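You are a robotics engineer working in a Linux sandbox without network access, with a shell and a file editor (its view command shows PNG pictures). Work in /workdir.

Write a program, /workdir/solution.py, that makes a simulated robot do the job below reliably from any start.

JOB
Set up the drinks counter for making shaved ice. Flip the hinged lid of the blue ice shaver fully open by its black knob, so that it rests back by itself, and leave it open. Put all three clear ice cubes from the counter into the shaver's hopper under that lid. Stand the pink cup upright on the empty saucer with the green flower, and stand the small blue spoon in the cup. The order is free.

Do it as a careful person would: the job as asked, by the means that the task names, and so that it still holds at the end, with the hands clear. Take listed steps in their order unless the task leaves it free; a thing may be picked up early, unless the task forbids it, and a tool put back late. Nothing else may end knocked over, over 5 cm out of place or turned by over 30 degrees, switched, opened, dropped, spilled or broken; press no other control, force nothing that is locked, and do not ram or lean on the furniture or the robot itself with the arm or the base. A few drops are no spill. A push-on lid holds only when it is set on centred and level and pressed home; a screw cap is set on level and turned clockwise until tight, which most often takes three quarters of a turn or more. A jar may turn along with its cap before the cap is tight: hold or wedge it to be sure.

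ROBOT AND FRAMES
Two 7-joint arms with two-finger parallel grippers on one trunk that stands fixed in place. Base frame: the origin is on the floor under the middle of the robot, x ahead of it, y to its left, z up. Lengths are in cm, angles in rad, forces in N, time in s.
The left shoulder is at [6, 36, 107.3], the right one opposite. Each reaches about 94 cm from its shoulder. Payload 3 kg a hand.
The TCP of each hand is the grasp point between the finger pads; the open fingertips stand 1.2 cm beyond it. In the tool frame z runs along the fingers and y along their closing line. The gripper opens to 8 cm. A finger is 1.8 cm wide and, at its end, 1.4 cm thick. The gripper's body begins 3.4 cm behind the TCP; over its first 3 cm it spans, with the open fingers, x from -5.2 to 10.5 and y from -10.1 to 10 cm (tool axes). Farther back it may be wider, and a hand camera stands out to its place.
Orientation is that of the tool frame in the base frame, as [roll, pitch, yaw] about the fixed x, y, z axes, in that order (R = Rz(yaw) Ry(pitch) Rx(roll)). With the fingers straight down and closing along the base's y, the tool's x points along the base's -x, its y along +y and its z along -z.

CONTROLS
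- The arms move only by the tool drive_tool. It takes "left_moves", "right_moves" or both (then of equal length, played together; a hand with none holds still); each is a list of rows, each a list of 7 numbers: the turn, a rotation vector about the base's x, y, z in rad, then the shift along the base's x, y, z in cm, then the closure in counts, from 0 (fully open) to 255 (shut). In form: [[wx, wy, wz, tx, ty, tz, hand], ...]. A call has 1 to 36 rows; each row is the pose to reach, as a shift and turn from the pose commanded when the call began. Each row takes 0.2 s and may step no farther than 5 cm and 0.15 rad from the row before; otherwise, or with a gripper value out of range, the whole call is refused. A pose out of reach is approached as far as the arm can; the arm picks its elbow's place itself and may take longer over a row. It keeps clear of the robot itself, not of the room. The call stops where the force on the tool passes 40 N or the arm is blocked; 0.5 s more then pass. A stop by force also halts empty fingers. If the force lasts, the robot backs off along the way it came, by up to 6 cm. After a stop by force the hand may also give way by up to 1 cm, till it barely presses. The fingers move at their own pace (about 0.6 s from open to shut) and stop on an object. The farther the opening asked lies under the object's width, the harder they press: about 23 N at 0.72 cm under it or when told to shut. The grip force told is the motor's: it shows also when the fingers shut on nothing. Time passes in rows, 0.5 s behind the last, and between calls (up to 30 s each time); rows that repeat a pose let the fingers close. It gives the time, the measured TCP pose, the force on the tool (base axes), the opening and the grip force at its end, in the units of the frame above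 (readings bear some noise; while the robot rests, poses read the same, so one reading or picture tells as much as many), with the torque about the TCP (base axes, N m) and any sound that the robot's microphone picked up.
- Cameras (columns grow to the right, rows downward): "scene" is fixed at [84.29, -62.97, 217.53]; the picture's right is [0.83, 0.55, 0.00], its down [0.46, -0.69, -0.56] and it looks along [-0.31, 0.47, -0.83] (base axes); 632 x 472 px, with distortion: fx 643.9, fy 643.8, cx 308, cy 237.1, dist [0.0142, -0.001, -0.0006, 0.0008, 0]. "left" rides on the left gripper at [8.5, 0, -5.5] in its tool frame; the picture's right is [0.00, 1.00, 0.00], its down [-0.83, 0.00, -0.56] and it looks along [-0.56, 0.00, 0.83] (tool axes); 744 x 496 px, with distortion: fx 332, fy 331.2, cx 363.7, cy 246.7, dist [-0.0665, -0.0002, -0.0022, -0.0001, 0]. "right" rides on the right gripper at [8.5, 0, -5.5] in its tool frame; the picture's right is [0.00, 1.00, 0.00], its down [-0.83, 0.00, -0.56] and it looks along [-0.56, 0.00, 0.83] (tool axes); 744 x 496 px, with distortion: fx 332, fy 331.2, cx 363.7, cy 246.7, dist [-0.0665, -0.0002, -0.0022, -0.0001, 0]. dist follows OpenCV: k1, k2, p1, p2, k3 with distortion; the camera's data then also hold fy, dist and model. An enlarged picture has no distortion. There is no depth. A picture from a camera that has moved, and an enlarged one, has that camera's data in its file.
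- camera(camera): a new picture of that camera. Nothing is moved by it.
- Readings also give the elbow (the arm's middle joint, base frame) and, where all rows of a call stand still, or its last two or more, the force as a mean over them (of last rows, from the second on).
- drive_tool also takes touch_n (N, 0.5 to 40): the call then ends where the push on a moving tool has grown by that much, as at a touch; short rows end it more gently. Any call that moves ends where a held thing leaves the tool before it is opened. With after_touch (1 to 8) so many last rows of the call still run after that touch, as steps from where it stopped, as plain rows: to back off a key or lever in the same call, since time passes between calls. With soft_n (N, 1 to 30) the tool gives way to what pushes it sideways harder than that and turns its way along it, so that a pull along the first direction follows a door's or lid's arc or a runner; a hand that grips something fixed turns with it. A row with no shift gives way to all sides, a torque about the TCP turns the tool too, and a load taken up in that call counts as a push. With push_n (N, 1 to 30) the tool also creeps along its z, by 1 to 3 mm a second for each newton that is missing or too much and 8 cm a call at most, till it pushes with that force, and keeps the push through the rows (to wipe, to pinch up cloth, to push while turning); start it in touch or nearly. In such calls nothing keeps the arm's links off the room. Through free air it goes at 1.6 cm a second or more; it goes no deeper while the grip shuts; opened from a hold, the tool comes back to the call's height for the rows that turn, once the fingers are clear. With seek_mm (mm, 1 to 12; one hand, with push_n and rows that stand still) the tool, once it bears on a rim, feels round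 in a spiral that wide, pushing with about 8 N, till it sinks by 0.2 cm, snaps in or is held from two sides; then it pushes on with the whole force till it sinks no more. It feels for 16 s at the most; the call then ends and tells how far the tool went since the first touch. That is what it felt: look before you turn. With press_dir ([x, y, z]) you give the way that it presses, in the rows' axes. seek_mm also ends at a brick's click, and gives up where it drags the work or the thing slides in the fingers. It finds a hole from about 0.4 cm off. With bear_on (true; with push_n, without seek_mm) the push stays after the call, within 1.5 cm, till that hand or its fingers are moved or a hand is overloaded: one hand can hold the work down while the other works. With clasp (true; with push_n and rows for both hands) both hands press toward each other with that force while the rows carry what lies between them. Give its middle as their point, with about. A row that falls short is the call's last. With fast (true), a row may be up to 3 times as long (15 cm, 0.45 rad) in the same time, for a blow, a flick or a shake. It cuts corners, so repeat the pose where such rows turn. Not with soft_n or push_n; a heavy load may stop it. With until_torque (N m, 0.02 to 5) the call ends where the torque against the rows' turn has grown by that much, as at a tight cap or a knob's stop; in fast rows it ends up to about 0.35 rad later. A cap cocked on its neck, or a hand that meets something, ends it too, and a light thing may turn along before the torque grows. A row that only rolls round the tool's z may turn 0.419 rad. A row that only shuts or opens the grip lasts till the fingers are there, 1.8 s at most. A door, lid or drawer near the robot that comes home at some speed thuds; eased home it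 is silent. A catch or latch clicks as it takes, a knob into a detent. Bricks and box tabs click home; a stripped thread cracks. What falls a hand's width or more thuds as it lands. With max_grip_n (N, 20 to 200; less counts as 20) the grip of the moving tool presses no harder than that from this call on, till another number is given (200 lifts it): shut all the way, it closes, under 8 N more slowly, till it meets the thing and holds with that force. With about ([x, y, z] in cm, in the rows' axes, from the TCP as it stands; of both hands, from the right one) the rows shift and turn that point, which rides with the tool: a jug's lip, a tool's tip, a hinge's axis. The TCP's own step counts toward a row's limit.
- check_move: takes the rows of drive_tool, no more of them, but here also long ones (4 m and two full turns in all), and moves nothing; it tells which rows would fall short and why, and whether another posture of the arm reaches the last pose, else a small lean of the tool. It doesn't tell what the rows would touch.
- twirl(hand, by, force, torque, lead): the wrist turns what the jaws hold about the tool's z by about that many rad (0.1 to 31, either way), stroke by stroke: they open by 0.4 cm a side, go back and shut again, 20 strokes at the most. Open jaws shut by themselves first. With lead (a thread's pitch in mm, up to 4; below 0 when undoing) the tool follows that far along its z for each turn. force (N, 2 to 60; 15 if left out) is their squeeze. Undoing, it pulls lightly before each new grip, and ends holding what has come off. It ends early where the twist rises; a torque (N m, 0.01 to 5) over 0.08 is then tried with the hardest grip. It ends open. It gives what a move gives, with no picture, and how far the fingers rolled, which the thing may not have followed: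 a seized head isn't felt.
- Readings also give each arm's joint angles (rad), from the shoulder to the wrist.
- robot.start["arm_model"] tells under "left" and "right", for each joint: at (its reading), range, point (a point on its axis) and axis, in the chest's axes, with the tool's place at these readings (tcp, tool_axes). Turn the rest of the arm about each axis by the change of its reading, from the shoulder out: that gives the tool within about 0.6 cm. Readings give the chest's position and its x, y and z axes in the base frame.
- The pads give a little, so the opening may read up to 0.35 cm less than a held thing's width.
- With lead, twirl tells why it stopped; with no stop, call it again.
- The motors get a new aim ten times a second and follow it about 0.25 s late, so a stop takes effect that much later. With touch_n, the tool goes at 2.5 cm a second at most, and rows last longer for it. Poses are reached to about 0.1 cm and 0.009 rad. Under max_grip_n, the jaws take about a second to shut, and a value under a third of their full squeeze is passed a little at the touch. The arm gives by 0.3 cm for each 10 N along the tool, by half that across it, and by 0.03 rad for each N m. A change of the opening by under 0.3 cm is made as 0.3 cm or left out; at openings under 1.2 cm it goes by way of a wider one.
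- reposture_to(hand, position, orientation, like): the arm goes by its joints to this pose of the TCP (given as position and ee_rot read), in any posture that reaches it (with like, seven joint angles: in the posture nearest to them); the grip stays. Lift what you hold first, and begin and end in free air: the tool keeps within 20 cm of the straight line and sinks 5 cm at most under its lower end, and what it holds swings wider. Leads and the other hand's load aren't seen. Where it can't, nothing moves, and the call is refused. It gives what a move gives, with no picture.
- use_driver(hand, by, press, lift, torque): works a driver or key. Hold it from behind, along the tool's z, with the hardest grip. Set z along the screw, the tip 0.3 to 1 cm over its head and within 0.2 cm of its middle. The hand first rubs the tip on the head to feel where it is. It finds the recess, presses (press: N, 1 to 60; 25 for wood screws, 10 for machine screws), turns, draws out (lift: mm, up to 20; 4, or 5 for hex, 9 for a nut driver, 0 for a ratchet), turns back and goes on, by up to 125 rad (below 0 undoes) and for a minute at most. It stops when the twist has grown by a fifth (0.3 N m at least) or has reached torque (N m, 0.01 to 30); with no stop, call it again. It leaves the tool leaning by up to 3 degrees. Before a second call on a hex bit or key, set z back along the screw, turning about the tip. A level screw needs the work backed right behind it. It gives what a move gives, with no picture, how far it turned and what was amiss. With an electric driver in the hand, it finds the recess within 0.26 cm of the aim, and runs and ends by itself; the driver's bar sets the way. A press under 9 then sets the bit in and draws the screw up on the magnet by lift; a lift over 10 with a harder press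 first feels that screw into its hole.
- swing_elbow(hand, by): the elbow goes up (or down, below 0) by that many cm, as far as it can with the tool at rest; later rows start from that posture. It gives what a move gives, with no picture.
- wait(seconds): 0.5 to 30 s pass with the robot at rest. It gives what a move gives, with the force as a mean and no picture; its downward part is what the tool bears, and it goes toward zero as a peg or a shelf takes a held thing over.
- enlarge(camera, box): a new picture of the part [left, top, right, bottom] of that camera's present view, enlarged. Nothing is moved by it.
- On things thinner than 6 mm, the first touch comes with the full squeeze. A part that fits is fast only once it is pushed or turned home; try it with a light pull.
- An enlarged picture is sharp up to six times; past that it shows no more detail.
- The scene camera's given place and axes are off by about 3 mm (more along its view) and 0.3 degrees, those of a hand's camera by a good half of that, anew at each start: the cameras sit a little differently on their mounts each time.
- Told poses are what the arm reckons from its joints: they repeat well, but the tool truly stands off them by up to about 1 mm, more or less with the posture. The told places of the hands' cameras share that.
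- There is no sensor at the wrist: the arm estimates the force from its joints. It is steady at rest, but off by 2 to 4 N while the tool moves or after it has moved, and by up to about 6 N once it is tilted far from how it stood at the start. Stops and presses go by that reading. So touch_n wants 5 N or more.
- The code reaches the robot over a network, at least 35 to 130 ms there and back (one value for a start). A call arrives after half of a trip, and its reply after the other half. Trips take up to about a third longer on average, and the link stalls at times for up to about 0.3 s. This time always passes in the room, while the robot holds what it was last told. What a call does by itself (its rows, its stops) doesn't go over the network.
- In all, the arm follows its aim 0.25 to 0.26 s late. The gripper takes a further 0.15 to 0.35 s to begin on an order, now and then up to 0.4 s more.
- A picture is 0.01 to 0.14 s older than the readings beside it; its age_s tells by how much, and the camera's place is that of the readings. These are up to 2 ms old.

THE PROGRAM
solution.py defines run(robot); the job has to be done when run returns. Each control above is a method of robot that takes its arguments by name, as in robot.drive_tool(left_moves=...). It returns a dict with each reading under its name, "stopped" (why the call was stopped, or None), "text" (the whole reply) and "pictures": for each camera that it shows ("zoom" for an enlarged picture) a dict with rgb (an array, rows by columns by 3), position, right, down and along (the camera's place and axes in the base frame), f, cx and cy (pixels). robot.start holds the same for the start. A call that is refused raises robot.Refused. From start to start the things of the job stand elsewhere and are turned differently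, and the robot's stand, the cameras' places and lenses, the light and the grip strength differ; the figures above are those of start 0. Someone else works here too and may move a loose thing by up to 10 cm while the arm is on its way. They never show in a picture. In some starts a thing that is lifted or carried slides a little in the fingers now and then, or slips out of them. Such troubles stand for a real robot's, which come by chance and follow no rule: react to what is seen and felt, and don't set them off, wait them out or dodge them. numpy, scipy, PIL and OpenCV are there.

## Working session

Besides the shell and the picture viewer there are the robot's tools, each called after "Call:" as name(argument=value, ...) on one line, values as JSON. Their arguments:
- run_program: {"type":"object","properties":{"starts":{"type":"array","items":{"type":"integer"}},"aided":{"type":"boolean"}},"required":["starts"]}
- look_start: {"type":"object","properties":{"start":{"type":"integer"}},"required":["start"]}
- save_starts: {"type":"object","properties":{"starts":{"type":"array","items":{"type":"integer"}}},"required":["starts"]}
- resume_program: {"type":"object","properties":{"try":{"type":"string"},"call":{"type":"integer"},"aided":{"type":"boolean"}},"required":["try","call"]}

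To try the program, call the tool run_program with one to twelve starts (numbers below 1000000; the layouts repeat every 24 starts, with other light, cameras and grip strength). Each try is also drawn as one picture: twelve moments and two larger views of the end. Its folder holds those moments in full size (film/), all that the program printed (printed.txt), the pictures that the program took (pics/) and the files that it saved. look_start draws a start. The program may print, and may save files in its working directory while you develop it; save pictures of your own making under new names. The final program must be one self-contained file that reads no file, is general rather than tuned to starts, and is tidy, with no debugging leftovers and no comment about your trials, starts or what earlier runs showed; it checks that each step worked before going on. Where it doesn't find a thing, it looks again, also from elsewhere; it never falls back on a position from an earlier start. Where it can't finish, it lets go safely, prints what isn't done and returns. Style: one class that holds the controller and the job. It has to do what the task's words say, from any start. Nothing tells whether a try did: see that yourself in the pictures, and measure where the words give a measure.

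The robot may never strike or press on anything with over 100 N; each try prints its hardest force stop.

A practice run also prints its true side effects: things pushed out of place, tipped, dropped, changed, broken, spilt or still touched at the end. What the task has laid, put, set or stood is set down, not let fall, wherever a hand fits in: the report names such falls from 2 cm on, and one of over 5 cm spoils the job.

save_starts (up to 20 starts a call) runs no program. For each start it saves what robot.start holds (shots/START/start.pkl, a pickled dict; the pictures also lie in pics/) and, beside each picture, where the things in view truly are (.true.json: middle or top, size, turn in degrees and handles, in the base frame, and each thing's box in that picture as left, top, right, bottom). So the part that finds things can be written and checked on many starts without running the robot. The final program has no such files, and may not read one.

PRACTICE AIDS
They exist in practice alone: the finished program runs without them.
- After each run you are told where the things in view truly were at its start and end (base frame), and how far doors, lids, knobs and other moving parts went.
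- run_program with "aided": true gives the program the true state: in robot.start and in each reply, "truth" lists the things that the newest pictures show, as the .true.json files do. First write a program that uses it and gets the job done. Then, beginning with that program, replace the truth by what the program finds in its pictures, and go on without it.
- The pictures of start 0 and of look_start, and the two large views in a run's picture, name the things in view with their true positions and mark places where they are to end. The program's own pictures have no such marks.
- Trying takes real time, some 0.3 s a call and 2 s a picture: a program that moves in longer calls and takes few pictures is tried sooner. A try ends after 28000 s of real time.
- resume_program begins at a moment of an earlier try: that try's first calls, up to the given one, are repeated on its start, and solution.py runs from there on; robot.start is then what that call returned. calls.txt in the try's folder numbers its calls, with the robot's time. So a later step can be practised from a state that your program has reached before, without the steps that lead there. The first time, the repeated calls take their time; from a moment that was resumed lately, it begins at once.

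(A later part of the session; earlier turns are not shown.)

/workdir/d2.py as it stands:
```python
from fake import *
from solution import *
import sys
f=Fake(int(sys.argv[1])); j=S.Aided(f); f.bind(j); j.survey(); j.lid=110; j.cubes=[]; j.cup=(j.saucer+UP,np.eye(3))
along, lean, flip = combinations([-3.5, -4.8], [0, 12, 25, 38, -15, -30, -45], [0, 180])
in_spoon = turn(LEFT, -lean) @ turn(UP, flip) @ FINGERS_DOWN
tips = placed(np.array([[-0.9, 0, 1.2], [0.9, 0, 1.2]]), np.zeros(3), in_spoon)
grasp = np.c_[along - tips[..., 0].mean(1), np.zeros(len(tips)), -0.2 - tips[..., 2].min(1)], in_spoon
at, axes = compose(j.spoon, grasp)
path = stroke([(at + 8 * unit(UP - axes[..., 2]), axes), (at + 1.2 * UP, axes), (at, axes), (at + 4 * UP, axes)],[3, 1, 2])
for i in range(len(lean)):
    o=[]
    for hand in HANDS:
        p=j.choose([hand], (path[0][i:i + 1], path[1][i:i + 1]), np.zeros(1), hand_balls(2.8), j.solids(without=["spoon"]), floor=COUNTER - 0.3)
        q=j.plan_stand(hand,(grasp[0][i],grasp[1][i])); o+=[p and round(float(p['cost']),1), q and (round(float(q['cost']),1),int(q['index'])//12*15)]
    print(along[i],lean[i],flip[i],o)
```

```bash
cd /workdir && cat src/p0_head.py src/p1_vision.py src/p3_look.py src/aided.py build.sh
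```

```text
"""Sets up the drinks counter: opens the ice shaver, loads the ice, stands the cup and the spoon.

Things are found by fitting their outlines to camera pictures. Each hand motion is picked from many
candidates by testing reach and clearance on a model of the arms and the counter. Lengths are in cm
and in the base frame; angles are in degrees unless they belong to joints or to rows.
"""
import itertools

import cv2
import numpy as np
from scipy import ndimage
from scipy.spatial.transform import Rotation

HANDS = ("left", "right")
SIDE = {"left": 1.0, "right": -1.0}
AHEAD, LEFT, UP = np.eye(3)
FINGERS_DOWN = np.diag([-1.0, 1.0, -1.0])

# The robot: full opening, wrist geometry, hand camera in the tool frame, postures that seed the IK.
OPEN = 8.0
WRIST_BACK, WRIST_OFFSET, WRIST_REACH = 20.7, 8.8, 71.3
CAMERA_AT = np.array([8.5, 0.0, -5.5])
CAMERA_AXES = np.array([[0.0, -0.8265, -0.563], [1.0, 0.0, 0.0], [0.0, -0.563, 0.8265]])
REST_POSTURE = np.array([-0.35, -0.75, 0.0, 1.95, 0.0, 1.75, -0.9])
SEEDS = np.array([[-1.1, 0.5, 1.3, 1.7, -0.6, 1.2, 0.0], [-0.5, 0.3, 0.6, 1.7, -0.2, 1.2, 0.0],
                  [0.0, 0.2, 0.0, 1.7, 0.0, 1.2, 0.0], [0.5, 0.3, -0.6, 1.7, 0.2, 1.2, 0.0],
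                  [1.1, 0.5, -1.3, 1.7, 0.6, 1.2, 0.0], [0.0, 0.2, 0.0, 1.7, 1.4, 1.5, 0.0],
                  [0.0, 0.2, 0.0, 1.7, -1.4, 1.5, 0.0]])
# Balls round the forearm with all joints at zero: link, offset from the wrist (y inward), radius.
ARM_BALLS = np.array([[3, 8.2, 5, -38.4, 6.5], [3, 8.2, -5, -38.4, 6.5], [3, 2, 0, -32, 6.5],
                      [4, 0, 0, -26, 6.2], [4, 0, 0, -21, 6.2], [4, 0, 3, -16.5, 5.5],
                      [4, 0, 7.5, -13, 3.8], [4, 0, 8.5, -9.5, 3.6], [4, 0, 8.5, -5.5, 4.2],
                      [4, 0, 7.5, 0, 5.6], [4, 0, 3.5, 0, 5.5], [5, 0, -0.5, 0, 5.7],
                      [5, -4.4, 0, 0, 5.3]])

# The furniture and the things. The shaver's points are given from the middle of its foot.
COUNTER, COUNTER_DEPTH = 90.0, 57.5
HINGE = np.array([5.7, 0.0, 26.4])
KNOB = np.array([-3.0, 0.0, 28.55])
KNOB_WIDTH, LID_OPEN, LID_STAYS = 2.2, 110.0, 68.0
HOPPER_FLOOR, HOPPER_HALF = 20.4, 4.8
CUBE_HALF = np.array([1.4, 1.4, 1.3])
CUBES = 3
CUP_HEIGHT, CUP_RIM, CUP_FOOT, CUP_FLOOR = 6.6, 4.9, 3.25, 0.4
SAUCER_RADIUS, SAUCER_HEIGHT, SAUCER_WELL = 8.5, 2.0, 1.0
SPOON_HALF = 7.0
SPOON_BALLS = np.array([[x, 0, 0.3, 0.5] for x in np.arange(-6.5, 6.6, 1.0)] + [[5, y, 0, 0.2] for y in (-1.2, 1.2)])


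def unit(vector):
    vector = np.asarray(vector, float)
    return vector / np.linalg.norm(vector, axis=-1, keepdims=True)


def turn(axis, degrees):
    """Rotation matrices about one or many unit axes by one or many angles."""
    vectors = np.asarray(axis, float) * np.radians(degrees)[..., None]
    return Rotation.from_rotvec(vectors.reshape(-1, 3)).as_matrix().reshape(vectors.shape + (3,))


def turn_between(start, end):
    """Rotation vectors, in base axes, that lead from one orientation to the other."""
    relative = end @ np.swapaxes(start, -1, -2)
    return Rotation.from_matrix(relative.reshape(-1, 3, 3)).as_rotvec().reshape(relative.shape[:-1])


def apply(rotations, vectors):
    return np.einsum("...ij,...j->...i", rotations, vectors)


def axes_along(z, x_hint):
    """Right-handed axes with the given z, and x as near to the hint as can be."""
    z = unit(z)
    y = unit(np.cross(z, x_hint))
    return np.stack([np.cross(y, z), y, np.broadcast_to(z, y.shape)], -1)


def heading(degrees):
    return turn(UP, degrees)[..., 0]


def combinations(*choices):
    """One array per list of choices; together they run through every combination."""
    return np.array(list(itertools.product(*choices)), float).T


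def stroke(poses, steps):
    """Fills in waypoints between key poses (position, axes), each of them one or a batch."""
    shape = np.broadcast_shapes(*[np.shape(p)[:-1] for p, _ in poses], *[r.shape[:-2] for _, r in poses])
    poses = [(np.broadcast_to(p, shape + (3,)), np.broadcast_to(r, shape + (3, 3))) for p, r in poses]
    points, axes = [poses[0][0]], [poses[0][1]]
    for (p0, r0), (p1, r1), count in zip(poses, poses[1:], steps):
        swing = turn_between(r0, r1)
        for share in np.arange(1, count + 1) / count:
            points.append(p0 + share * (p1 - p0))
            axes.append(turn(swing, np.degrees(share)) @ r0)
    return np.stack(points, -2), np.stack(axes, -3)


def box(low, high, origin=np.zeros(3), axes=np.eye(3)):
    """A solid is (centre, axes, half sizes, whether it is round about its z)."""
    low, high = np.array(low, float), np.array(high, float)
    return origin + axes @ (low + high) / 2, axes, (high - low) / 2, False


def rod(start, end, radius, origin=np.zeros(3), axes=np.eye(3)):
    start, end = origin + axes @ np.array(start, float), origin + axes @ np.array(end, float)
    length = np.linalg.norm(end - start)
    return (start + end) / 2, axes_along(end - start, [0.48, 0.6, 0.64]), np.array([radius, radius, length / 2]), True


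COUNTER_SOLID = box([0, -150, 0], [200, 150, COUNTER])


def gaps(points, radii, solids, cap=6.0):
    """Least distance, up to the cap, from each set of balls (..., n, 3) to the solids."""
    flat = np.ascontiguousarray(points.reshape(-1, 3).T, np.float32)
    low, high = flat.min(1), flat.max(1)
    within = cap + np.max(radii)
    nearest = np.full(flat.shape[1], within, np.float32)
    for centre, axes, half, is_round in solids:
        extent = np.abs(axes) @ half + within
        if np.any(centre - extent > high) or np.any(centre + extent < low):
            continue
        x, y, z = np.abs(axes.T.astype(np.float32) @ flat - (centre @ axes).astype(np.float32)[:, None])
        beyond = [np.sqrt(x * x + y * y) - float(half[0])] if is_round else [x - float(half[0]), y - float(half[1])]
        beyond.append(z - float(half[2]))
        outside = np.sqrt(sum(np.maximum(d, 0) ** 2 for d in beyond))
        np.minimum(nearest, outside + np.minimum(np.maximum.reduce(beyond), 0), out=nearest)
    return np.minimum((nearest.reshape(points.shape[:-1]) - radii).min(-1), cap)


def hand_balls(width):
    """Balls (x, y, z, radius) in the tool frame that trace the fingers, hand, camera and wrist."""
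    profile = [(0, 1.2), (1.4, 1.2), (0, 0.2), (1.75, 0.2), (0, -0.8), (2.1, -0.8), (2.4, -1.6), (2.7, -2.4)]
    balls = [(x, side * (width / 2 + y), z, 0) for side in (-1, 1) for y, z in profile for x in (-0.95, 0.95)]
    balls += [(x, y, -3.4, 0) for x in (-2.1, 0, 2.1) for y in np.linspace(-10.2, 10.2, 17)]
    balls += [(0, y, z, 2.6) for y in np.linspace(-8, 8, 7) for z in (-6.2, -9.4, -12.4)]
    balls += [(-5, y, z, 0.3) for y in (-1.7, 1.7) for z in (-4.4, -7.8)]
    balls += [(9.3, -1, -6.6, 2.1), (9.3, 1, -6.6, 2.1), (6.3, 0, -8, 1.2), (4, 0, -9, 1.2)]
    balls += [(0, 0, z, 5.0) for z in (-14, -17.5, -21.5, -25.5)]
    return np.array(balls)


def placed(points, positions, axes):
    """Points (n, 3) of a frame, in base coordinates, for one pose of that frame or a batch."""
    return points @ np.swapaxes(axes, -1, -2) + np.asarray(positions)[..., None, :]


def viewpoint(eye, target, picture_top):
    """The tool pose that puts the hand's camera at the eye, looking at the target."""
    axes = axes_along(target - eye, np.cross(target - eye, picture_top)) @ CAMERA_AXES.T
    return eye - axes @ CAMERA_AT, axes


def compose(frame, pose):
    """A pose (position, axes) that is given in a frame, in the coordinates that the frame is given in."""
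    return frame[0] + apply(frame[1], pose[0]), frame[1] @ pose[1]


def inverse(frame):
    back = np.swapaxes(frame[1], -1, -2)
    return -apply(back, frame[0]), back


def levelled(axes):
    """The axes, turned by the shortest way until their z points up."""
    lean = np.cross(axes[:, 2], UP) + 1e-9
    return turn(unit(lean), np.degrees(np.arccos(np.clip(axes[2, 2], -1, 1)))) @ axes


def circle(radius, height, count=24):
    return heading(np.arange(count) * 360 / count) * radius + height * UP


def cube_corners():
    return combinations(*[(-1, 1)] * 3).T * CUBE_HALF


def as_balls(points, radius=0.0):
    return np.c_[points, np.full(len(points), radius)]


def project(view, points):
    """Pixel coordinates of points in a picture, and their depths."""
    way = np.asarray(points, float) - view["position"]
    depth = way @ view["along"]
    x, y = way @ view["right"] / np.maximum(depth, 0.1), way @ view["down"] / np.maximum(depth, 0.1)
    k1, k2, p1, p2, k3 = view.get("dist", np.zeros(5))
    square = np.minimum(x * x + y * y, 3.0)
    scale = 1 + square * (k1 + square * (k2 + square * k3))
    x, y = x * scale + 2 * p1 * x * y + p2 * (square + 2 * x * x), y * scale + 2 * p2 * x * y + p1 * (square + 2 * y * y)
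    return np.stack([view["f"] * x + view["cx"], view.get("fy", view["f"]) * y + view["cy"]], -1), depth


    # ---------------------------------------------------------------- looking

    def shoot(self, camera, around=None, radius=None):
        """A new picture; with a point and a radius, an enlarged one of that much of the view."""
        if around is None:
            return self.robot.camera(camera=camera)["pictures"][camera]
        lens = dict(self.robot.start["pictures"][camera])
        if camera in HANDS:
            lens["position"], axes = compose(self.pose(camera), (CAMERA_AT, CAMERA_AXES))
            lens["right"], lens["down"], lens["along"] = axes.T
        middle, depth = project(lens, around)
        size = np.array(lens["rgb"].shape[1::-1])
        if depth < 5 or np.any(middle < 0) or np.any(middle > size):
            return None
        half = size / 2 * np.clip(lens["f"] * radius / depth / (size[1] / 2), 1 / 6, 0.95)
        middle = np.clip(middle, half, size - 1 - half)
        corners = [int(value) for value in np.r_[middle - half, middle + half]]
        return self.robot.enlarge(camera=camera, box=corners)["pictures"]["zoom"]

    def view_from(self, target, distance, bearings, elevations, cost_of=None, hands=HANDS):
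        """Brings a hand's camera to where it has a free sight of the target. Gives the hand."""
        bearing, elevation, top, spin = combinations(bearings, elevations, [-1, 1], [0, -45, 45])
        outward = apply(turn(UP, bearing) @ turn(LEFT, elevation), -AHEAD)
        eye = target + distance * outward
        picture_top = apply(turn(outward, spin), top[:, None] * apply(turn(UP, bearing) @ turn(LEFT, elevation), UP))
        position, axes = viewpoint(eye, target, picture_top)
        sight = target + np.linspace(8, distance, 12)[:, None] * outward[:, None]
        cost = np.abs(elevation - elevations[0]) / 20 + np.abs(bearing - bearings[0]) / 60 + np.abs(spin) / 90
        cost += 5 * np.maximum(2.5 - gaps(sight, 0.0, self.solids(without=["hopper", "cubes"])), 0)
        plan = self.choose(hands, (position[:, None], axes[:, None]), cost, hand_balls(OPEN), self.solids(), margin=2.5)
        return self.begin(plan)[0]



import pickle, time, builtins
def print(*a):
    if __name__=='solution' and __import__('sys').argv[0].endswith(('fake.py','d1.py','d2.py')): return builtins.print(*a)
    with open('log.txt','a') as f: builtins.print(*a,file=f)
    if str(a[0]).startswith(('NOT','Setb')): builtins.print(*a)
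class Aided(ShavedIceSetup):
    """dev only: truth instead of vision; takes the pictures the final program would take"""
    n=0
    def shoot(self,camera,around=None,radius=None,tag=''):
        r=self.robot; 
        class Tap:
            start=r.start
            def camera(s,**k): s.rep=r.camera(**k); return s.rep
            def enlarge(s,**k): s.rep=r.enlarge(**k); return s.rep
        t=Tap(); self.robot=t
        try: v=super().shoot(camera,around,radius)
        finally: self.robot=r
        if v is not None:
            self.truth=t.rep['truth']; self.n+=1
            if type(r).__name__!='Fake':
                pickle.dump(dict(view={k:(x if k!='rgb' else cv2.imencode('.png',x)[1]) for k,x in v.items()},truth=self.truth,tag=tag,camera=camera,joints={h:self.joints(h) for h in HANDS},poses={h:self.pose(h) for h in HANDS},widths={h:self.width(h) for h in HANDS},load=dict(self.load),t=self.reading['t']),open('shot%03d_%s_%s.pkl'%(self.n,tag,camera),'wb'))
        return v
    def things(self,name,src=None): return [t for t in (src or self.truth) if t['name']==name and 'centre' in t]
    def absorb(self,src=None):
        held=[l['name'] for l in self.load.values() if l]
        for t in self.things('ice shaver lid',src):
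            self.shaver=(np.array(t['pivot'])-HINGE,np.eye(3)); self.lid=t['now']
            self.grater=(self.shaver[0]+[4,38,0],np.eye(3))
        for t in self.things('sundae cup',src):
            if 'cup' not in held: self.cup=(np.array(t['centre'])-3.3*UP,turn(LEFT,float(t['tilt'])))
        for t in self.things('talavera saucer',src):
            if t['centre'][1]<self.shaver[0][1]+50: self.saucer=np.r_[t['centre'][:2],COUNTER]
        for t in self.things('enamel spoon',src):
            if 'spoon' not in held: self.spoon=(np.array(t['centre']),turn(UP,t['yaw'])@turn(LEFT,float(t['tilt'])))
    def absorb_cubes(self,src=None,near=None):
        for t in self.things('ice cube',src):
            c=np.array(t['centre'])
            if c[2]>95: continue
            self.cubes=[k for k in self.cubes if np.linalg.norm(k[0]-c)>2.5]+[(c,turn(UP,t['yaw']))]
    def survey(self):
        self.absorb(self.robot.start['truth']); self.absorb_cubes(self.robot.start['truth'])
        x=self.shaver[0][0]; self.end=self.shaver[0][1]-22
        self.front=x-28.5 if abs(x/5-round(x/5))<0.01 and x<67 else {74.7:31.5,69.7:31.5,74.3:31.5,68.6:26.5,70.0:36.5,63.5:21.5,68.2:26.5,69.4:26.5,78.8:36.5,78.0:36.5,68.9:26.5}[round(x,1)]
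        for hand,eye in (('right',[50,-20,141.]),('left',[56,15,141.])):
            p,a=viewpoint(np.array(eye),np.array(eye)-50*UP,AHEAD)
            plan=self.choose([hand],(p[None,None],a[None,None]),np.zeros(1),hand_balls(OPEN),self.solids())
            self.travel(hand,plan['joints'][0])
        for c in HANDS:
            self.shoot(c,tag='top'); self.absorb(); self.absorb_cubes()
        for c,pt in (('left',[66,12,90.]),('right',[50,0,90.])): self.shoot(c,np.array(pt),19,tag='topzoom')
        for k in self.cubes: self.shoot('left',k[0],7,tag='cubezoom')
        self.shoot('right',self.shaver[0]+26*UP,12,tag='shavertop')
        self.first=True
    def overview(self): return [self.shoot(c,tag='over') for c in ('scene',)+tuple(h for h in HANDS if np.abs(self.joints(h)-self.parked[h]).max()<0.1)]
    def find_tableware(self,views): self.absorb()
    def inspect_shaver(self):
        h=self.view_from(self.shaver[0]+26*UP,30,[35,15,55,-35,-15],[40,30,55]); self.shoot(h,tag='shaver'); self.absorb()
        self.shoot(self.other(h),self.shaver[0]+26*UP,16,tag='shaverfar'); self.absorb(); print('  lid',self.lid)
    def look_again_at_shaver(self,hand):
        self.shoot(hand,tag='knobclose' if self.load[hand] is None else 'overhopper'); return 0
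    def inspect_hopper(self):
        h=self.view_from(self.shaver[0]+22*UP,20,[0,-25,25],[70,60,80,50]); self.shoot(h,self.shaver[0]+22*UP,8,tag='hopper'); self.absorb()
        self.in_hopper=[(np.array(t['centre']),turn(UP,t['yaw'])) for t in self.things('ice cube') if t['centre'][2]>108]
        print('  hopper',[np.round(c-self.shaver[0],1).tolist() for c,_ in self.in_hopper])
    def search_cubes(self):
        for h in HANDS: self.park(h)
        for c in ('scene',)+HANDS: self.shoot(c,tag='search'); self.absorb_cubes()
        if not self.cubes: raise RuntimeError('no cube')
    def look_again_at_cube(self,hand,frame):
        self.shoot(hand,tag='cubeclose'); self.cubes=[c for c in self.cubes if c is not frame]; self.absorb(); self.absorb_cubes()
        self.cubes.sort(key=lambda c:np.linalg.norm(c[0]-frame[0]))
        if not self.cubes: raise RuntimeError('cube gone')
        return np.linalg.norm(self.cubes[0][0]-frame[0])
    def look_again_at_cup(self,hand,frame):
        self.shoot(hand,tag='cupclose'); self.absorb(); return np.linalg.norm(self.cup[0]-frame[0])
    def look_again_at_spoon(self,hand,frame):
        self.shoot(hand,tag='spoonclose'); self.absorb(); return np.linalg.norm(self.spoon[0]-frame[0])
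    def look_at_cup_and_saucer(self,hand):
        self.shoot(hand,tag='cupheld'); self.absorb(); self.shoot(self.other(hand),self.saucer+5*UP,14,tag='cupheldfar'); self.absorb()
        print('  cup held',np.round(self.held_frame(hand)[0]+3.3*UP,1),[(t['centre'],t['tilt']) for t in self.things('sundae cup')])
    def look_at_spoon_and_cup(self,hand):
        was=self.cup[0]; f=self.held_frame(hand)
        self.shoot(hand,tag='spoonheld'); self.absorb(); self.shoot('scene',f[0]-4*UP,14,tag='spoonheldfar'); self.shoot(self.other(hand),f[0]-4*UP,14,tag='spoonheldfar'); self.absorb()
        print('  spoon held',np.round(f[0],1),[(t['centre'],t['tilt']) for t in self.things('enamel spoon')])
        return np.linalg.norm(self.cup[0]-was)
    def inspect_cup(self):
        h=self.view_from(self.cup[0]+5*UP,24,[0,-40,40,-80,80],[70,60,50]); self.shoot(h,tag='cupdone'); self.absorb()
    def final_look(self):
        self.clear_hands(); self.overview(); self.absorb()
    def choose(self,*a,**k):
        t=time.process_time(); p=super().choose(*a,**k)
        import inspect
        if time.process_time()-t>4.0: print('   choose',inspect.stack()[1][3],a[0],len(a[2]),'%.1fs'%(time.process_time()-t),p and (p['hand'],round(float(p['cost']),2),np.round(p['joints'][0],1).tolist()))
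        return p
    def route(self,hand,goal):
        t=time.process_time(); r=super().route(hand,goal)
        if len(r)>3: print('   route',hand,len(r),'%.1fs'%(time.process_time()-t))
        return r
    def plan_swing(self):
        p=super().plan_swing(); print('  swing to',p and round(p['last'])); return p
    def plan_release(self,*a):
        p=super().plan_release(*a); a[2]>4.2 and print('  release',a[0],p and p['fall']); return p
    def plan_spoon_grasp(self):
        p=super().plan_spoon_grasp(); print('  spoon grasp',p and (p['hand'],np.round(p['grasp'][0],1).tolist(),round(p['grasp'][1][0,2],2),round(p['grasp'][1][0,0],1)).__repr__().replace('np.float64','')); return p
    def check_hold(self,hand):
        w=self.width(hand); l=self.load[hand]
        if abs(w-l.get('w',9))>0.08: print('   width',l['name'],w,self.reading['t'])
        l['w']=w; super().check_hold(hand)
    def attempt(self,step):
        print('STEP',step.__name__,self.reading['t']); return super().attempt(step)
    def settle(self,hand,reply,position,axes):
        ok=super().settle(hand,reply,position,axes)
        extra=[l for l in reply['text'].split('\n') if l.startswith('heard')]
        if extra or (not ok and 'as much as was asked' not in str(reply['stopped'])): print('   settle',reply['t'],hand,str(reply['stopped'])[:90],np.round(position,1),reply[hand+'_position'],reply[hand+'_contact_force'],reply[hand+'_grip_width'],extra)
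        return ok
def run(robot):
    Aided(robot).run()
#!/bin/bash
cd /workdir/src; cat p0_head.py p1_vision.py p2_arm.py p3_look.py p4_job.py $@ > /workdir/solution.py
```

```bash
cd /workdir && cat src/p2_arm.py
```

```text
class ShavedIceSetup:
    """The controller and the job. A step that goes wrong raises RuntimeError and is tried again."""

    def __init__(self, robot):
        self.robot = robot
        self.reading = robot.start
        self.random = np.random.default_rng(0)
        self.arms = {hand: self.arm_model(hand) for hand in HANDS}
        self.parked = {hand: self.rest_posture(hand) for hand in HANDS}
        self.aim = {hand: self.pose(hand) for hand in HANDS}
        self.opening = dict.fromkeys(HANDS, OPEN)
        self.load = dict.fromkeys(HANDS)
        self.front = self.end = self.shaver = self.grater = None
        self.saucer = self.cup = self.spoon = None
        self.lid = 0.0
        self.cubes, self.in_hopper, self.false_cubes = [], [], []
        self.loaded = 0

    # ---------------------------------------------------------------- kinematics

    def arm_model(self, hand):
        """The arm's joint points and axes and its tool pose, as they stand with all joints at zero."""
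        told = self.robot.start["arm_model"][hand]
        chest = np.array(self.robot.start["chest position"])
        points, axes = np.array(told["point"]) + chest, unit(told["axis"])
        tcp, tool = np.array(told["tcp"]) + chest, np.array(told["tool_axes"]).T
        for joint, angle in enumerate(told["at"]):
            back, pivot = turn(axes[joint], -np.degrees(angle)), points[joint].copy()
            points[joint:], axes[joint:] = (points[joint:] - pivot) @ back.T + pivot, axes[joint:] @ back.T
            tcp, tool = back @ (tcp - pivot) + pivot, back @ tool
        return {"points": points, "axes": axes, "cross": np.array([np.cross(np.eye(3), a) for a in axes]),
                "tcp": tcp, "tool": Rotation.from_matrix(tool).as_matrix(), "limits": np.array(told["range"]).T,
                "balls": points[5] + ARM_BALLS[:, 1:4] * [1, -SIDE[hand], 1]}

    def links(self, hand, joints):
        """Rotation and shift of each link away from the zero posture, and the tool pose."""
        arm = self.arms[hand]
        sin, cos = np.sin(joints)[..., None, None], np.cos(joints)[..., None, None]
        own = np.eye(3) + sin * arm["cross"] + (1 - cos) * (arm["cross"] @ arm["cross"])
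        rotations, shifts = [np.eye(3)], [np.zeros(3)]
        for joint, point in enumerate(arm["points"]):
            rotations.append(rotations[-1] @ own[..., joint, :, :])
            shifts.append(shifts[-1] + rotations[-2] @ point - rotations[-1] @ point)
        tool = rotations[-1] @ arm["tcp"] + shifts[-1], rotations[-1] @ arm["tool"]
        return np.stack(rotations[1:], -3), np.stack(shifts[1:], -2), tool

    def solve(self, hand, joints, positions, axes, rounds):
        """Least-motion IK, which is how the arm itself moves. Gives the joints and which of them fit."""
        arm = self.arms[hand]
        for left_to_do in range(rounds, -1, -1):
            rotations, shifts, (tcp, tool) = self.links(hand, joints)
            error = np.concatenate([(positions - tcp) / 50, turn_between(tool, axes)], -1)
            if not left_to_do:
                return joints, np.abs(error).max(-1) < 0.002
            along, at = apply(rotations, arm["axes"]), apply(rotations, arm["points"]) + shifts
            effect = np.concatenate([np.cross(along, tcp[..., None, :] - at) / 50, along], -1)
            damping = (1e-5 + 0.05 * np.sum(error ** 2, -1))[..., None, None] * np.eye(6)
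            step = (effect @ np.linalg.solve(np.swapaxes(effect, -1, -2) @ effect + damping, error[..., None]))[..., 0]
            step /= np.maximum(1, np.abs(step).max(-1, keepdims=True) / 0.5)
            joints = np.clip(joints + step, arm["limits"][0] + 0.08, arm["limits"][1] - 0.08)

    def seeds(self, hand, positions, axes):
        """Rough postures (n, k, 7), with the elbow in different places, that point at the poses."""
        arm = self.arms[hand]
        way = positions - arm["points"][0]
        joints = np.repeat(SEEDS[None], len(way), 0)
        joints[..., 0] -= SIDE[hand] * np.arctan2(way[:, 1], way[:, 0])[:, None]
        rotations, _, (_, tool) = self.links(hand, joints)
        roll = np.sum(turn_between(tool, axes[:, None]) * (rotations[..., 6, :, :] @ arm["axes"][6]), -1)
        middle = arm["limits"][:, 6].mean()
        joints[..., 6] = np.clip((roll - middle + np.pi) % (2 * np.pi) - np.pi + middle, *arm["limits"][:, 6])
        return joints

    def in_reach(self, hand, positions, axes):
        way = positions - WRIST_BACK * axes[..., 2] - self.arms[hand]["points"][0]
        along = np.sum(way * axes[..., 2], -1)
        across = np.sqrt(np.maximum(np.sum(way ** 2, -1) - along ** 2, 0))
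        return np.hypot(along, across - WRIST_OFFSET) < WRIST_REACH

    def forearm(self, hand, joints):
        """Centres of the forearm's balls, and the tool pose."""
        rotations, shifts, tool = self.links(hand, joints)
        link = ARM_BALLS[:, 0].astype(int)
        return apply(rotations[..., link, :, :], self.arms[hand]["balls"]) + shifts[..., link, :], tool

    def rest_posture(self, hand):
        """The posture in which the arm waits at its side, with its camera overlooking the counter."""
        pose = viewpoint(np.array([24.0, 46.0 * SIDE[hand], 141.0]), np.array([58.0, 0.0, COUNTER + 8]), -UP)
        return self.solve(hand, REST_POSTURE, *pose, 40)[0]

    def joints(self, hand):
        return np.array(self.reading[hand + "_joint angles"])

    def pose(self, hand):
        return (np.array(self.reading[hand + "_position"]),
                Rotation.from_euler("xyz", self.reading[hand + "_ee_rot"]).as_matrix())

    def width(self, hand):
        return self.reading[hand + "_grip_width"]

    @staticmethod
    def other(hand):
        return HANDS[1 - HANDS.index(hand)]

    # ---------------------------------------------------------------- the model of the room

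    def lid_frame(self, angles):
        """The frame in which the lid, opened by these angles, has the coordinates of the shut lid."""
        foot, axes = self.shaver
        swung = axes @ turn(LEFT, angles)
        return foot + axes @ HINGE - swung @ HINGE, swung

    def lid_plate(self, angle):
        return box([-5.4, -5.5, 26.05], [5.5, 5.5, 26.6], *self.lid_frame(angle))

    def solids(self, without=()):
        """Everything that stands on or behind the counter, as far as it is known."""
        parts = {"wall": [box([(self.front or 20.0) + COUNTER_DEPTH, -150, 0], [200, 150, 250])]}
        if self.shaver is not None:
            wall = box([HOPPER_HALF, -6.2, HOPPER_FLOOR - 1], [6.2, 6.2, 26])
            foot, axes = self.shaver
            parts["shaver"] = [box([-10, -9, 0], [10, 9, 1.5], foot, axes),
                               box([-6.2, -6.2, 15.4], [6.2, 6.2, HOPPER_FLOOR], foot, axes),
                               rod([0, -7.6, 16.5], [0, -7.6, 26.9], 1.0, foot, axes),
                               rod([0, -7.9, 26.5], [0, -16.6, 26.5], 1.6, foot, axes)]
            parts["legs"] = [rod([low[0], y, low[1]], [high[0], y, high[1]], 1.5, foot, axes) for y in (-6, 6)
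                             for low, high in (((7, 0), (8.5, 9)), ((8.6, 8), (4.5, 16)))]
            parts["hopper"] = [(foot + a @ wall[0], a, wall[2], False) for a in axes @ turn(UP, np.arange(4) * 90)]
            parts["lid"] = [self.lid_plate(self.lid), rod(KNOB - 2 * UP, KNOB + 0.6 * UP, 1.1, *self.lid_frame(self.lid))]
        if self.grater is not None:
            parts["grater"] = [rod([0, 0, 0], [0, 0, 3], 7, *self.grater), rod([0, 0, 0], [0, 0, 12], 3, *self.grater),
                               rod([-10.2, 0, 15.5], [3.2, 0, 15.5], 4.6, *self.grater),
                               box([-7.7, -3.7, 15], [-0.3, 3.7, 25.7], *self.grater),
                               box([3, -1.7, 14], [12.5, 1.7, 24.7], *self.grater)]
        if self.saucer is not None:
            parts["saucer"] = [rod([0, 0, 0], [0, 0, SAUCER_HEIGHT], SAUCER_RADIUS, self.saucer)]
        if self.cup is not None:
            parts["cup"] = [rod([0, 0, 0], [0, 0, CUP_HEIGHT], CUP_RIM, *self.cup)]
        if self.spoon is not None:
            parts["spoon"] = [box([-SPOON_HALF, -0.6, -0.2], [3, 0.6, 0.2], *self.spoon),
                              box([3, -1.4, -0.2], [SPOON_HALF, 1.4, 0.2], *self.spoon)]
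        parts["cubes"] = [box(-CUBE_HALF, CUBE_HALF, *cube) for cube in self.cubes]
        return [solid for name, solids in parts.items() if name not in without for solid in solids]

    def arm_solids(self, hand, joints):
        """Coarse solids round one arm, for the other arm to keep away from."""
        balls, (tcp, tool) = self.forearm(hand, joints)
        elbow, wrist = balls[:2].mean(0), balls[10]
        past = 5 * unit(wrist - elbow)
        return [rod(self.arms[hand]["points"][0] - 10 * UP, elbow, 11), rod(elbow - 2 * past, wrist + past, 11),
                box([-7, -12, -31], [13, 12, 3], tcp, tool)]

    def tool_balls(self, hand, width):
        load = self.load[hand]
        return hand_balls(width) if load is None else np.r_[hand_balls(width), load["balls"]]

    # ---------------------------------------------------------------- planning

    def choose(self, hands, path, cost, balls, solids, margin=0.35, floor=COUNTER + 0.3, lid=None, from_here=False):
        """Picks the best of a batch of strokes (n, m waypoints), with the arm and the posture for it.

        The balls ride on the tool and keep the margin from the solids. With lid, the angles (n, m)
        at which the lid stands on the way, they also keep out of the moving lid.
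        """
        positions, axes = path
        best = None
        for hand in hands:
            around = solids + self.arm_solids(self.other(hand), self.parked[self.other(hand)])
            queue = [i for i in np.argsort(cost) if self.in_reach(hand, positions[i], axes[i]).all()]
            ready, rounds_left = [], 3
            while queue and rounds_left and (best is None or cost[queue[0]] < best["cost"]):
                batch, queue = np.array(queue[:60]), queue[60:]
                points = placed(balls[:, :3], positions[batch], axes[batch])[:, int(from_here):]
                room = gaps(points, balls[:, 3], around).min(1) - margin
                fits = (room > 0) & ((points[..., 2] - balls[:, 3]).min((1, 2)) > floor)
                if lid is not None:
                    origins, frames = self.lid_frame(lid[batch])
                    as_shut = placed((points - origins[..., None, :]) @ frames, *self.shaver)
                    fits &= gaps(as_shut, balls[:, 3], [self.lid_plate(0.0)]).min(1) > -0.02
                ready += zip(batch[fits], cost[batch[fits]] + 1.5 * np.exp(-room[fits] / 0.7))
                if len(ready) >= 40 or not queue or (best and cost[queue[0]] >= best["cost"]):
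                    plan = self.best_posture(hand, path, ready, around, from_here) if ready else None
                    if plan and (best is None or plan["cost"] < best["cost"]):
                        best = plan
                    ready, rounds_left = [], rounds_left - (best is not None)
        return best

    def best_posture(self, hand, path, candidates, solids, from_here):
        """Follows the candidate strokes (index, cost) with the whole arm; gives the cheapest as a plan."""
        index, cost = (np.array(column) for column in zip(*candidates))
        now, limits = self.joints(hand), self.arms[hand]["limits"]
        joints = np.tile(now, (len(index), 1, 1))
        if not from_here:
            joints = np.concatenate([joints, self.seeds(hand, path[0][index, 0], path[1][index, 0])], 1)
        index, cost = np.repeat(index, joints.shape[1]), np.repeat(cost, joints.shape[1])
        trail = joints.reshape(-1, 1, 7)
        for step in range(path[0].shape[1]):
            joints, fits = self.solve(hand, trail[:, -1], path[0][index, step], path[1][index, step], 4 if step else 22)
            fits &= joints[:, 3] > 0.62
            if step:
                fits &= np.abs(joints - trail[:, -1]).max(1) < 0.45
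            trail, index, cost = np.concatenate([trail, joints[:, None]], 1)[fits], index[fits], cost[fits]
            if not len(index):
                return None
        trail = trail[:, 1:]
        room = gaps(self.forearm(hand, trail)[0], ARM_BALLS[:, 4], solids + [COUNTER_SOLID])
        room = room[:, int(from_here):].min(1) - 0.8
        slack = np.minimum(trail - limits[0], limits[1] - trail).min((1, 2))
        cost = (cost + 2 * np.exp(-room / 1.5) + 2 * np.exp(-slack / 0.15) + 0.25 * np.abs(trail[:, 0] - now).max(1)
                + 0.1 * np.abs(np.diff(trail, axis=1)).max(2, initial=0).sum(1) + 0.15 * np.abs(trail[:, 0, [2, 4]]).sum(1))
        if not np.any(room > 0):
            return None
        pick = np.argmin(np.where(room > 0, cost, np.inf))
        return {"hand": hand, "index": index[pick], "cost": cost[pick], "joints": trail[pick],
                "positions": path[0][index[pick]], "axes": path[1][index[pick]]}

    def route(self, hand, goal):
        """Postures that lead to the goal through free air, with straight lines of the joints between."""
        start, limits = self.joints(hand), self.arms[hand]["limits"]
        balls = self.tool_balls(hand, self.width(hand))
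        radii = np.r_[balls[:, 3], ARM_BALLS[:, 4]]
        solids = self.solids() + self.arm_solids(self.other(hand), self.joints(self.other(hand))) + [COUNTER_SOLID]

        def room(joints):
            forearm, tool = self.forearm(hand, joints)
            return gaps(np.concatenate([placed(balls[:, :3], *tool), forearm], -2), radii, solids)

        def passable(first, last):
            count = int(np.abs(last - first).max() / 0.03) + 3
            line = np.linspace(first, last, count)
            tcp = self.links(hand, line)[2][0]
            wanted = np.minimum(2.5, np.minimum(ends[0] + 4 * np.abs(line - start).max(1),
                                                ends[1] + 4 * np.abs(line - goal).max(1)) - 0.25)
            return (np.linalg.norm(tcp - np.linspace(tcp[0], tcp[-1], count), axis=1).max() < 17
                    and tcp[:, 2].min() > min(tcp[0, 2], tcp[-1, 2]) - 4
                    and (self.load[hand] is None or self.over_counter(tcp, 1.0).all()
                         or not self.over_counter(tcp[[0, -1]], 3.0).all())
                    and np.all(room(line[::5]) > wanted[::5]) and np.all(room(line) > wanted))

        ends = room(np.array([start, goal]))
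        if passable(start, goal):
            return [goal]
        from_start, to_goal = [[start]], [[goal]]
        for spread in (0.12, 0.2, 0.3, 0.45, 0.6):
            vias = start + self.random.uniform(0, 1, (120, 1)) * (goal - start) + self.random.normal(0, spread, (120, 7))
            vias = np.clip(vias, limits[0] + 0.15, limits[1] - 0.15)
            vias = vias[(room(vias) > 3) & (vias[:, 3] > 0.7) & (vias[:, 3] < 2.75)]
            detour = np.linalg.norm(vias - start, axis=1) + np.linalg.norm(vias - goal, axis=1)
            for via in vias[np.argsort(detour)][:40]:
                before = next((way + [via] for way in from_start[:4] if passable(way[-1], via)), None)
                after = next(([via] + way for way in to_goal[:4] if passable(via, way[0])), None)
                if before and after:
                    return before[1:] + after[1:]
                from_start += [before] if before else []
                to_goal += [after] if after else []
            from_start[1:] = sorted(from_start[1:], key=lambda way: np.linalg.norm(way[-1] - goal))
            to_goal[1:] = sorted(to_goal[1:], key=lambda way: np.linalg.norm(way[0] - start))
        raise RuntimeError("no free way for the %s arm" % hand)

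    def over_counter(self, points, margin):
        return ((points[..., 0] > self.front + margin) & (points[..., 0] < self.front + COUNTER_DEPTH - margin)
                & (points[..., 1] > self.end + margin))

    # ---------------------------------------------------------------- moving

    def settle(self, hand, reply, position, axes):
        """Takes in the reply to a move; tells whether the tool got to where it was sent."""
        self.reading = reply
        at, turned = self.pose(hand)
        arrived = (not reply["stopped"] and np.linalg.norm(at - position) < 0.6
                   and np.linalg.norm(turn_between(turned, axes)) < 0.05)
        self.aim[hand] = (position, axes) if arrived else (at, turned)
        return arrived

    def glide(self, hand, positions, axes, pace=3.0, **options):
        """Drives the tool through the waypoints, by at most pace cm a row. Tells whether it got through."""
        keys = [self.aim[hand]] + list(zip(np.reshape(positions, (-1, 3)), np.reshape(axes, (-1, 3, 3))))
        lengths = [max(np.linalg.norm(p1 - p0) / pace, np.linalg.norm(turn_between(r0, r1)) / min(0.14, 0.05 * pace))
                   for (p0, r0), (p1, r1) in zip(keys, keys[1:])]
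        positions, axes = stroke(keys, [max(1, int(np.ceil(length - 0.02))) for length in lengths])
        closure = round(255 * (1 - self.opening[hand] / OPEN))
        for first in range(1, len(positions), 36):
            part, (at, turned) = slice(first, first + 36), self.aim[hand]
            rows = np.c_[turn_between(turned, axes[part]), positions[part] - at]
            reply = self.robot.drive_tool(**{hand + "_moves": [row + [closure] for row in rows.tolist()]}, **options)
            if not self.settle(hand, reply, positions[part][-1], axes[part][-1]):
                return False
        return True

    def move(self, hand, positions, axes, pace=3.0, **options):
        if not self.glide(hand, positions, axes, pace, **options):
            raise RuntimeError("the %s hand was held up (%s)" % (hand, self.reading["stopped"] or "it fell short"))

    def grip(self, hand, opening):
        """Sends the fingers to this opening and gives the width at which they stop."""
        if opening != self.opening[hand]:
            self.opening[hand] = opening
            self.glide(hand, *self.aim[hand])
        return self.width(hand)

    def hop(self, hand, joints, splits=2):
        """Moves the joints straight to a posture; in halves, or by rows, where the arm refuses that."""
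        position, axes = self.links(hand, joints)[2]
        try:
            reply = self.robot.reposture_to(hand=hand, position=position.tolist(), like=joints.tolist(),
                                            orientation=Rotation.from_matrix(axes).as_euler("xyz").tolist())
        except self.robot.Refused:
            if not splits:
                return self.move(hand, *self.links(hand, np.linspace(self.joints(hand), joints, 4)[1:])[2])
            self.hop(hand, (self.joints(hand) + joints) / 2, splits - 1)
            return self.hop(hand, joints, splits - 1)
        if not self.settle(hand, reply, position, axes):
            raise RuntimeError("the %s arm was held up (%s)" % (hand, reply["stopped"] or "it fell short"))

    def travel(self, hand, goal):
        """Takes the arm through free air into a posture."""
        if np.abs(goal - self.joints(hand)).max() > 0.04:
            for joints in self.route(hand, goal):
                self.hop(hand, joints)

    def park(self, hand):
        self.travel(hand, self.parked[hand])

    def begin(self, plan, opening=None):
        """Parks the other arm and brings this one to the first pose of its plan."""
        if plan is None:
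            raise RuntimeError("no clear motion was found")
        hand = plan["hand"]
        self.park(self.other(hand))
        if opening is not None:
            self.grip(hand, opening)
        if np.abs(plan["joints"][0] - self.joints(hand)).max() < 0.06:
            self.move(hand, plan["positions"][0], plan["axes"][0])
        else:
            self.travel(hand, plan["joints"][0])
        return hand, plan["positions"], plan["axes"]

    def back_off(self, hand):
        """Draws the tool out of a tight place by the shortest way that gains room."""
        at, axes = self.aim[hand] = self.pose(hand)
        balls = self.tool_balls(hand, self.width(hand))
        solids = self.solids() + [COUNTER_SOLID]
        ways = np.r_[[-axes[:, 2], UP], unit(self.random.normal(size=(80, 3)) - axes[:, 2] + 0.5 * UP)]
        positions, turns = stroke([(at, axes), (at + 7 * ways, axes)], [7])
        room = gaps(placed(balls[:, :3], positions, turns), balls[:, 3], solids)
        if room[0, 0] > 2:
            return
        merit = np.minimum(room, 2.5).mean(1) + 3 * np.minimum(room.min(1) - room[:, 0], 0) + 0.3 * ways @ ways[0]
        best = np.argmax(np.where(self.in_reach(hand, positions, turns)[:, 1:].all(1), merit, -np.inf))
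        self.glide(hand, positions[best, -1], axes, 1.5)
```

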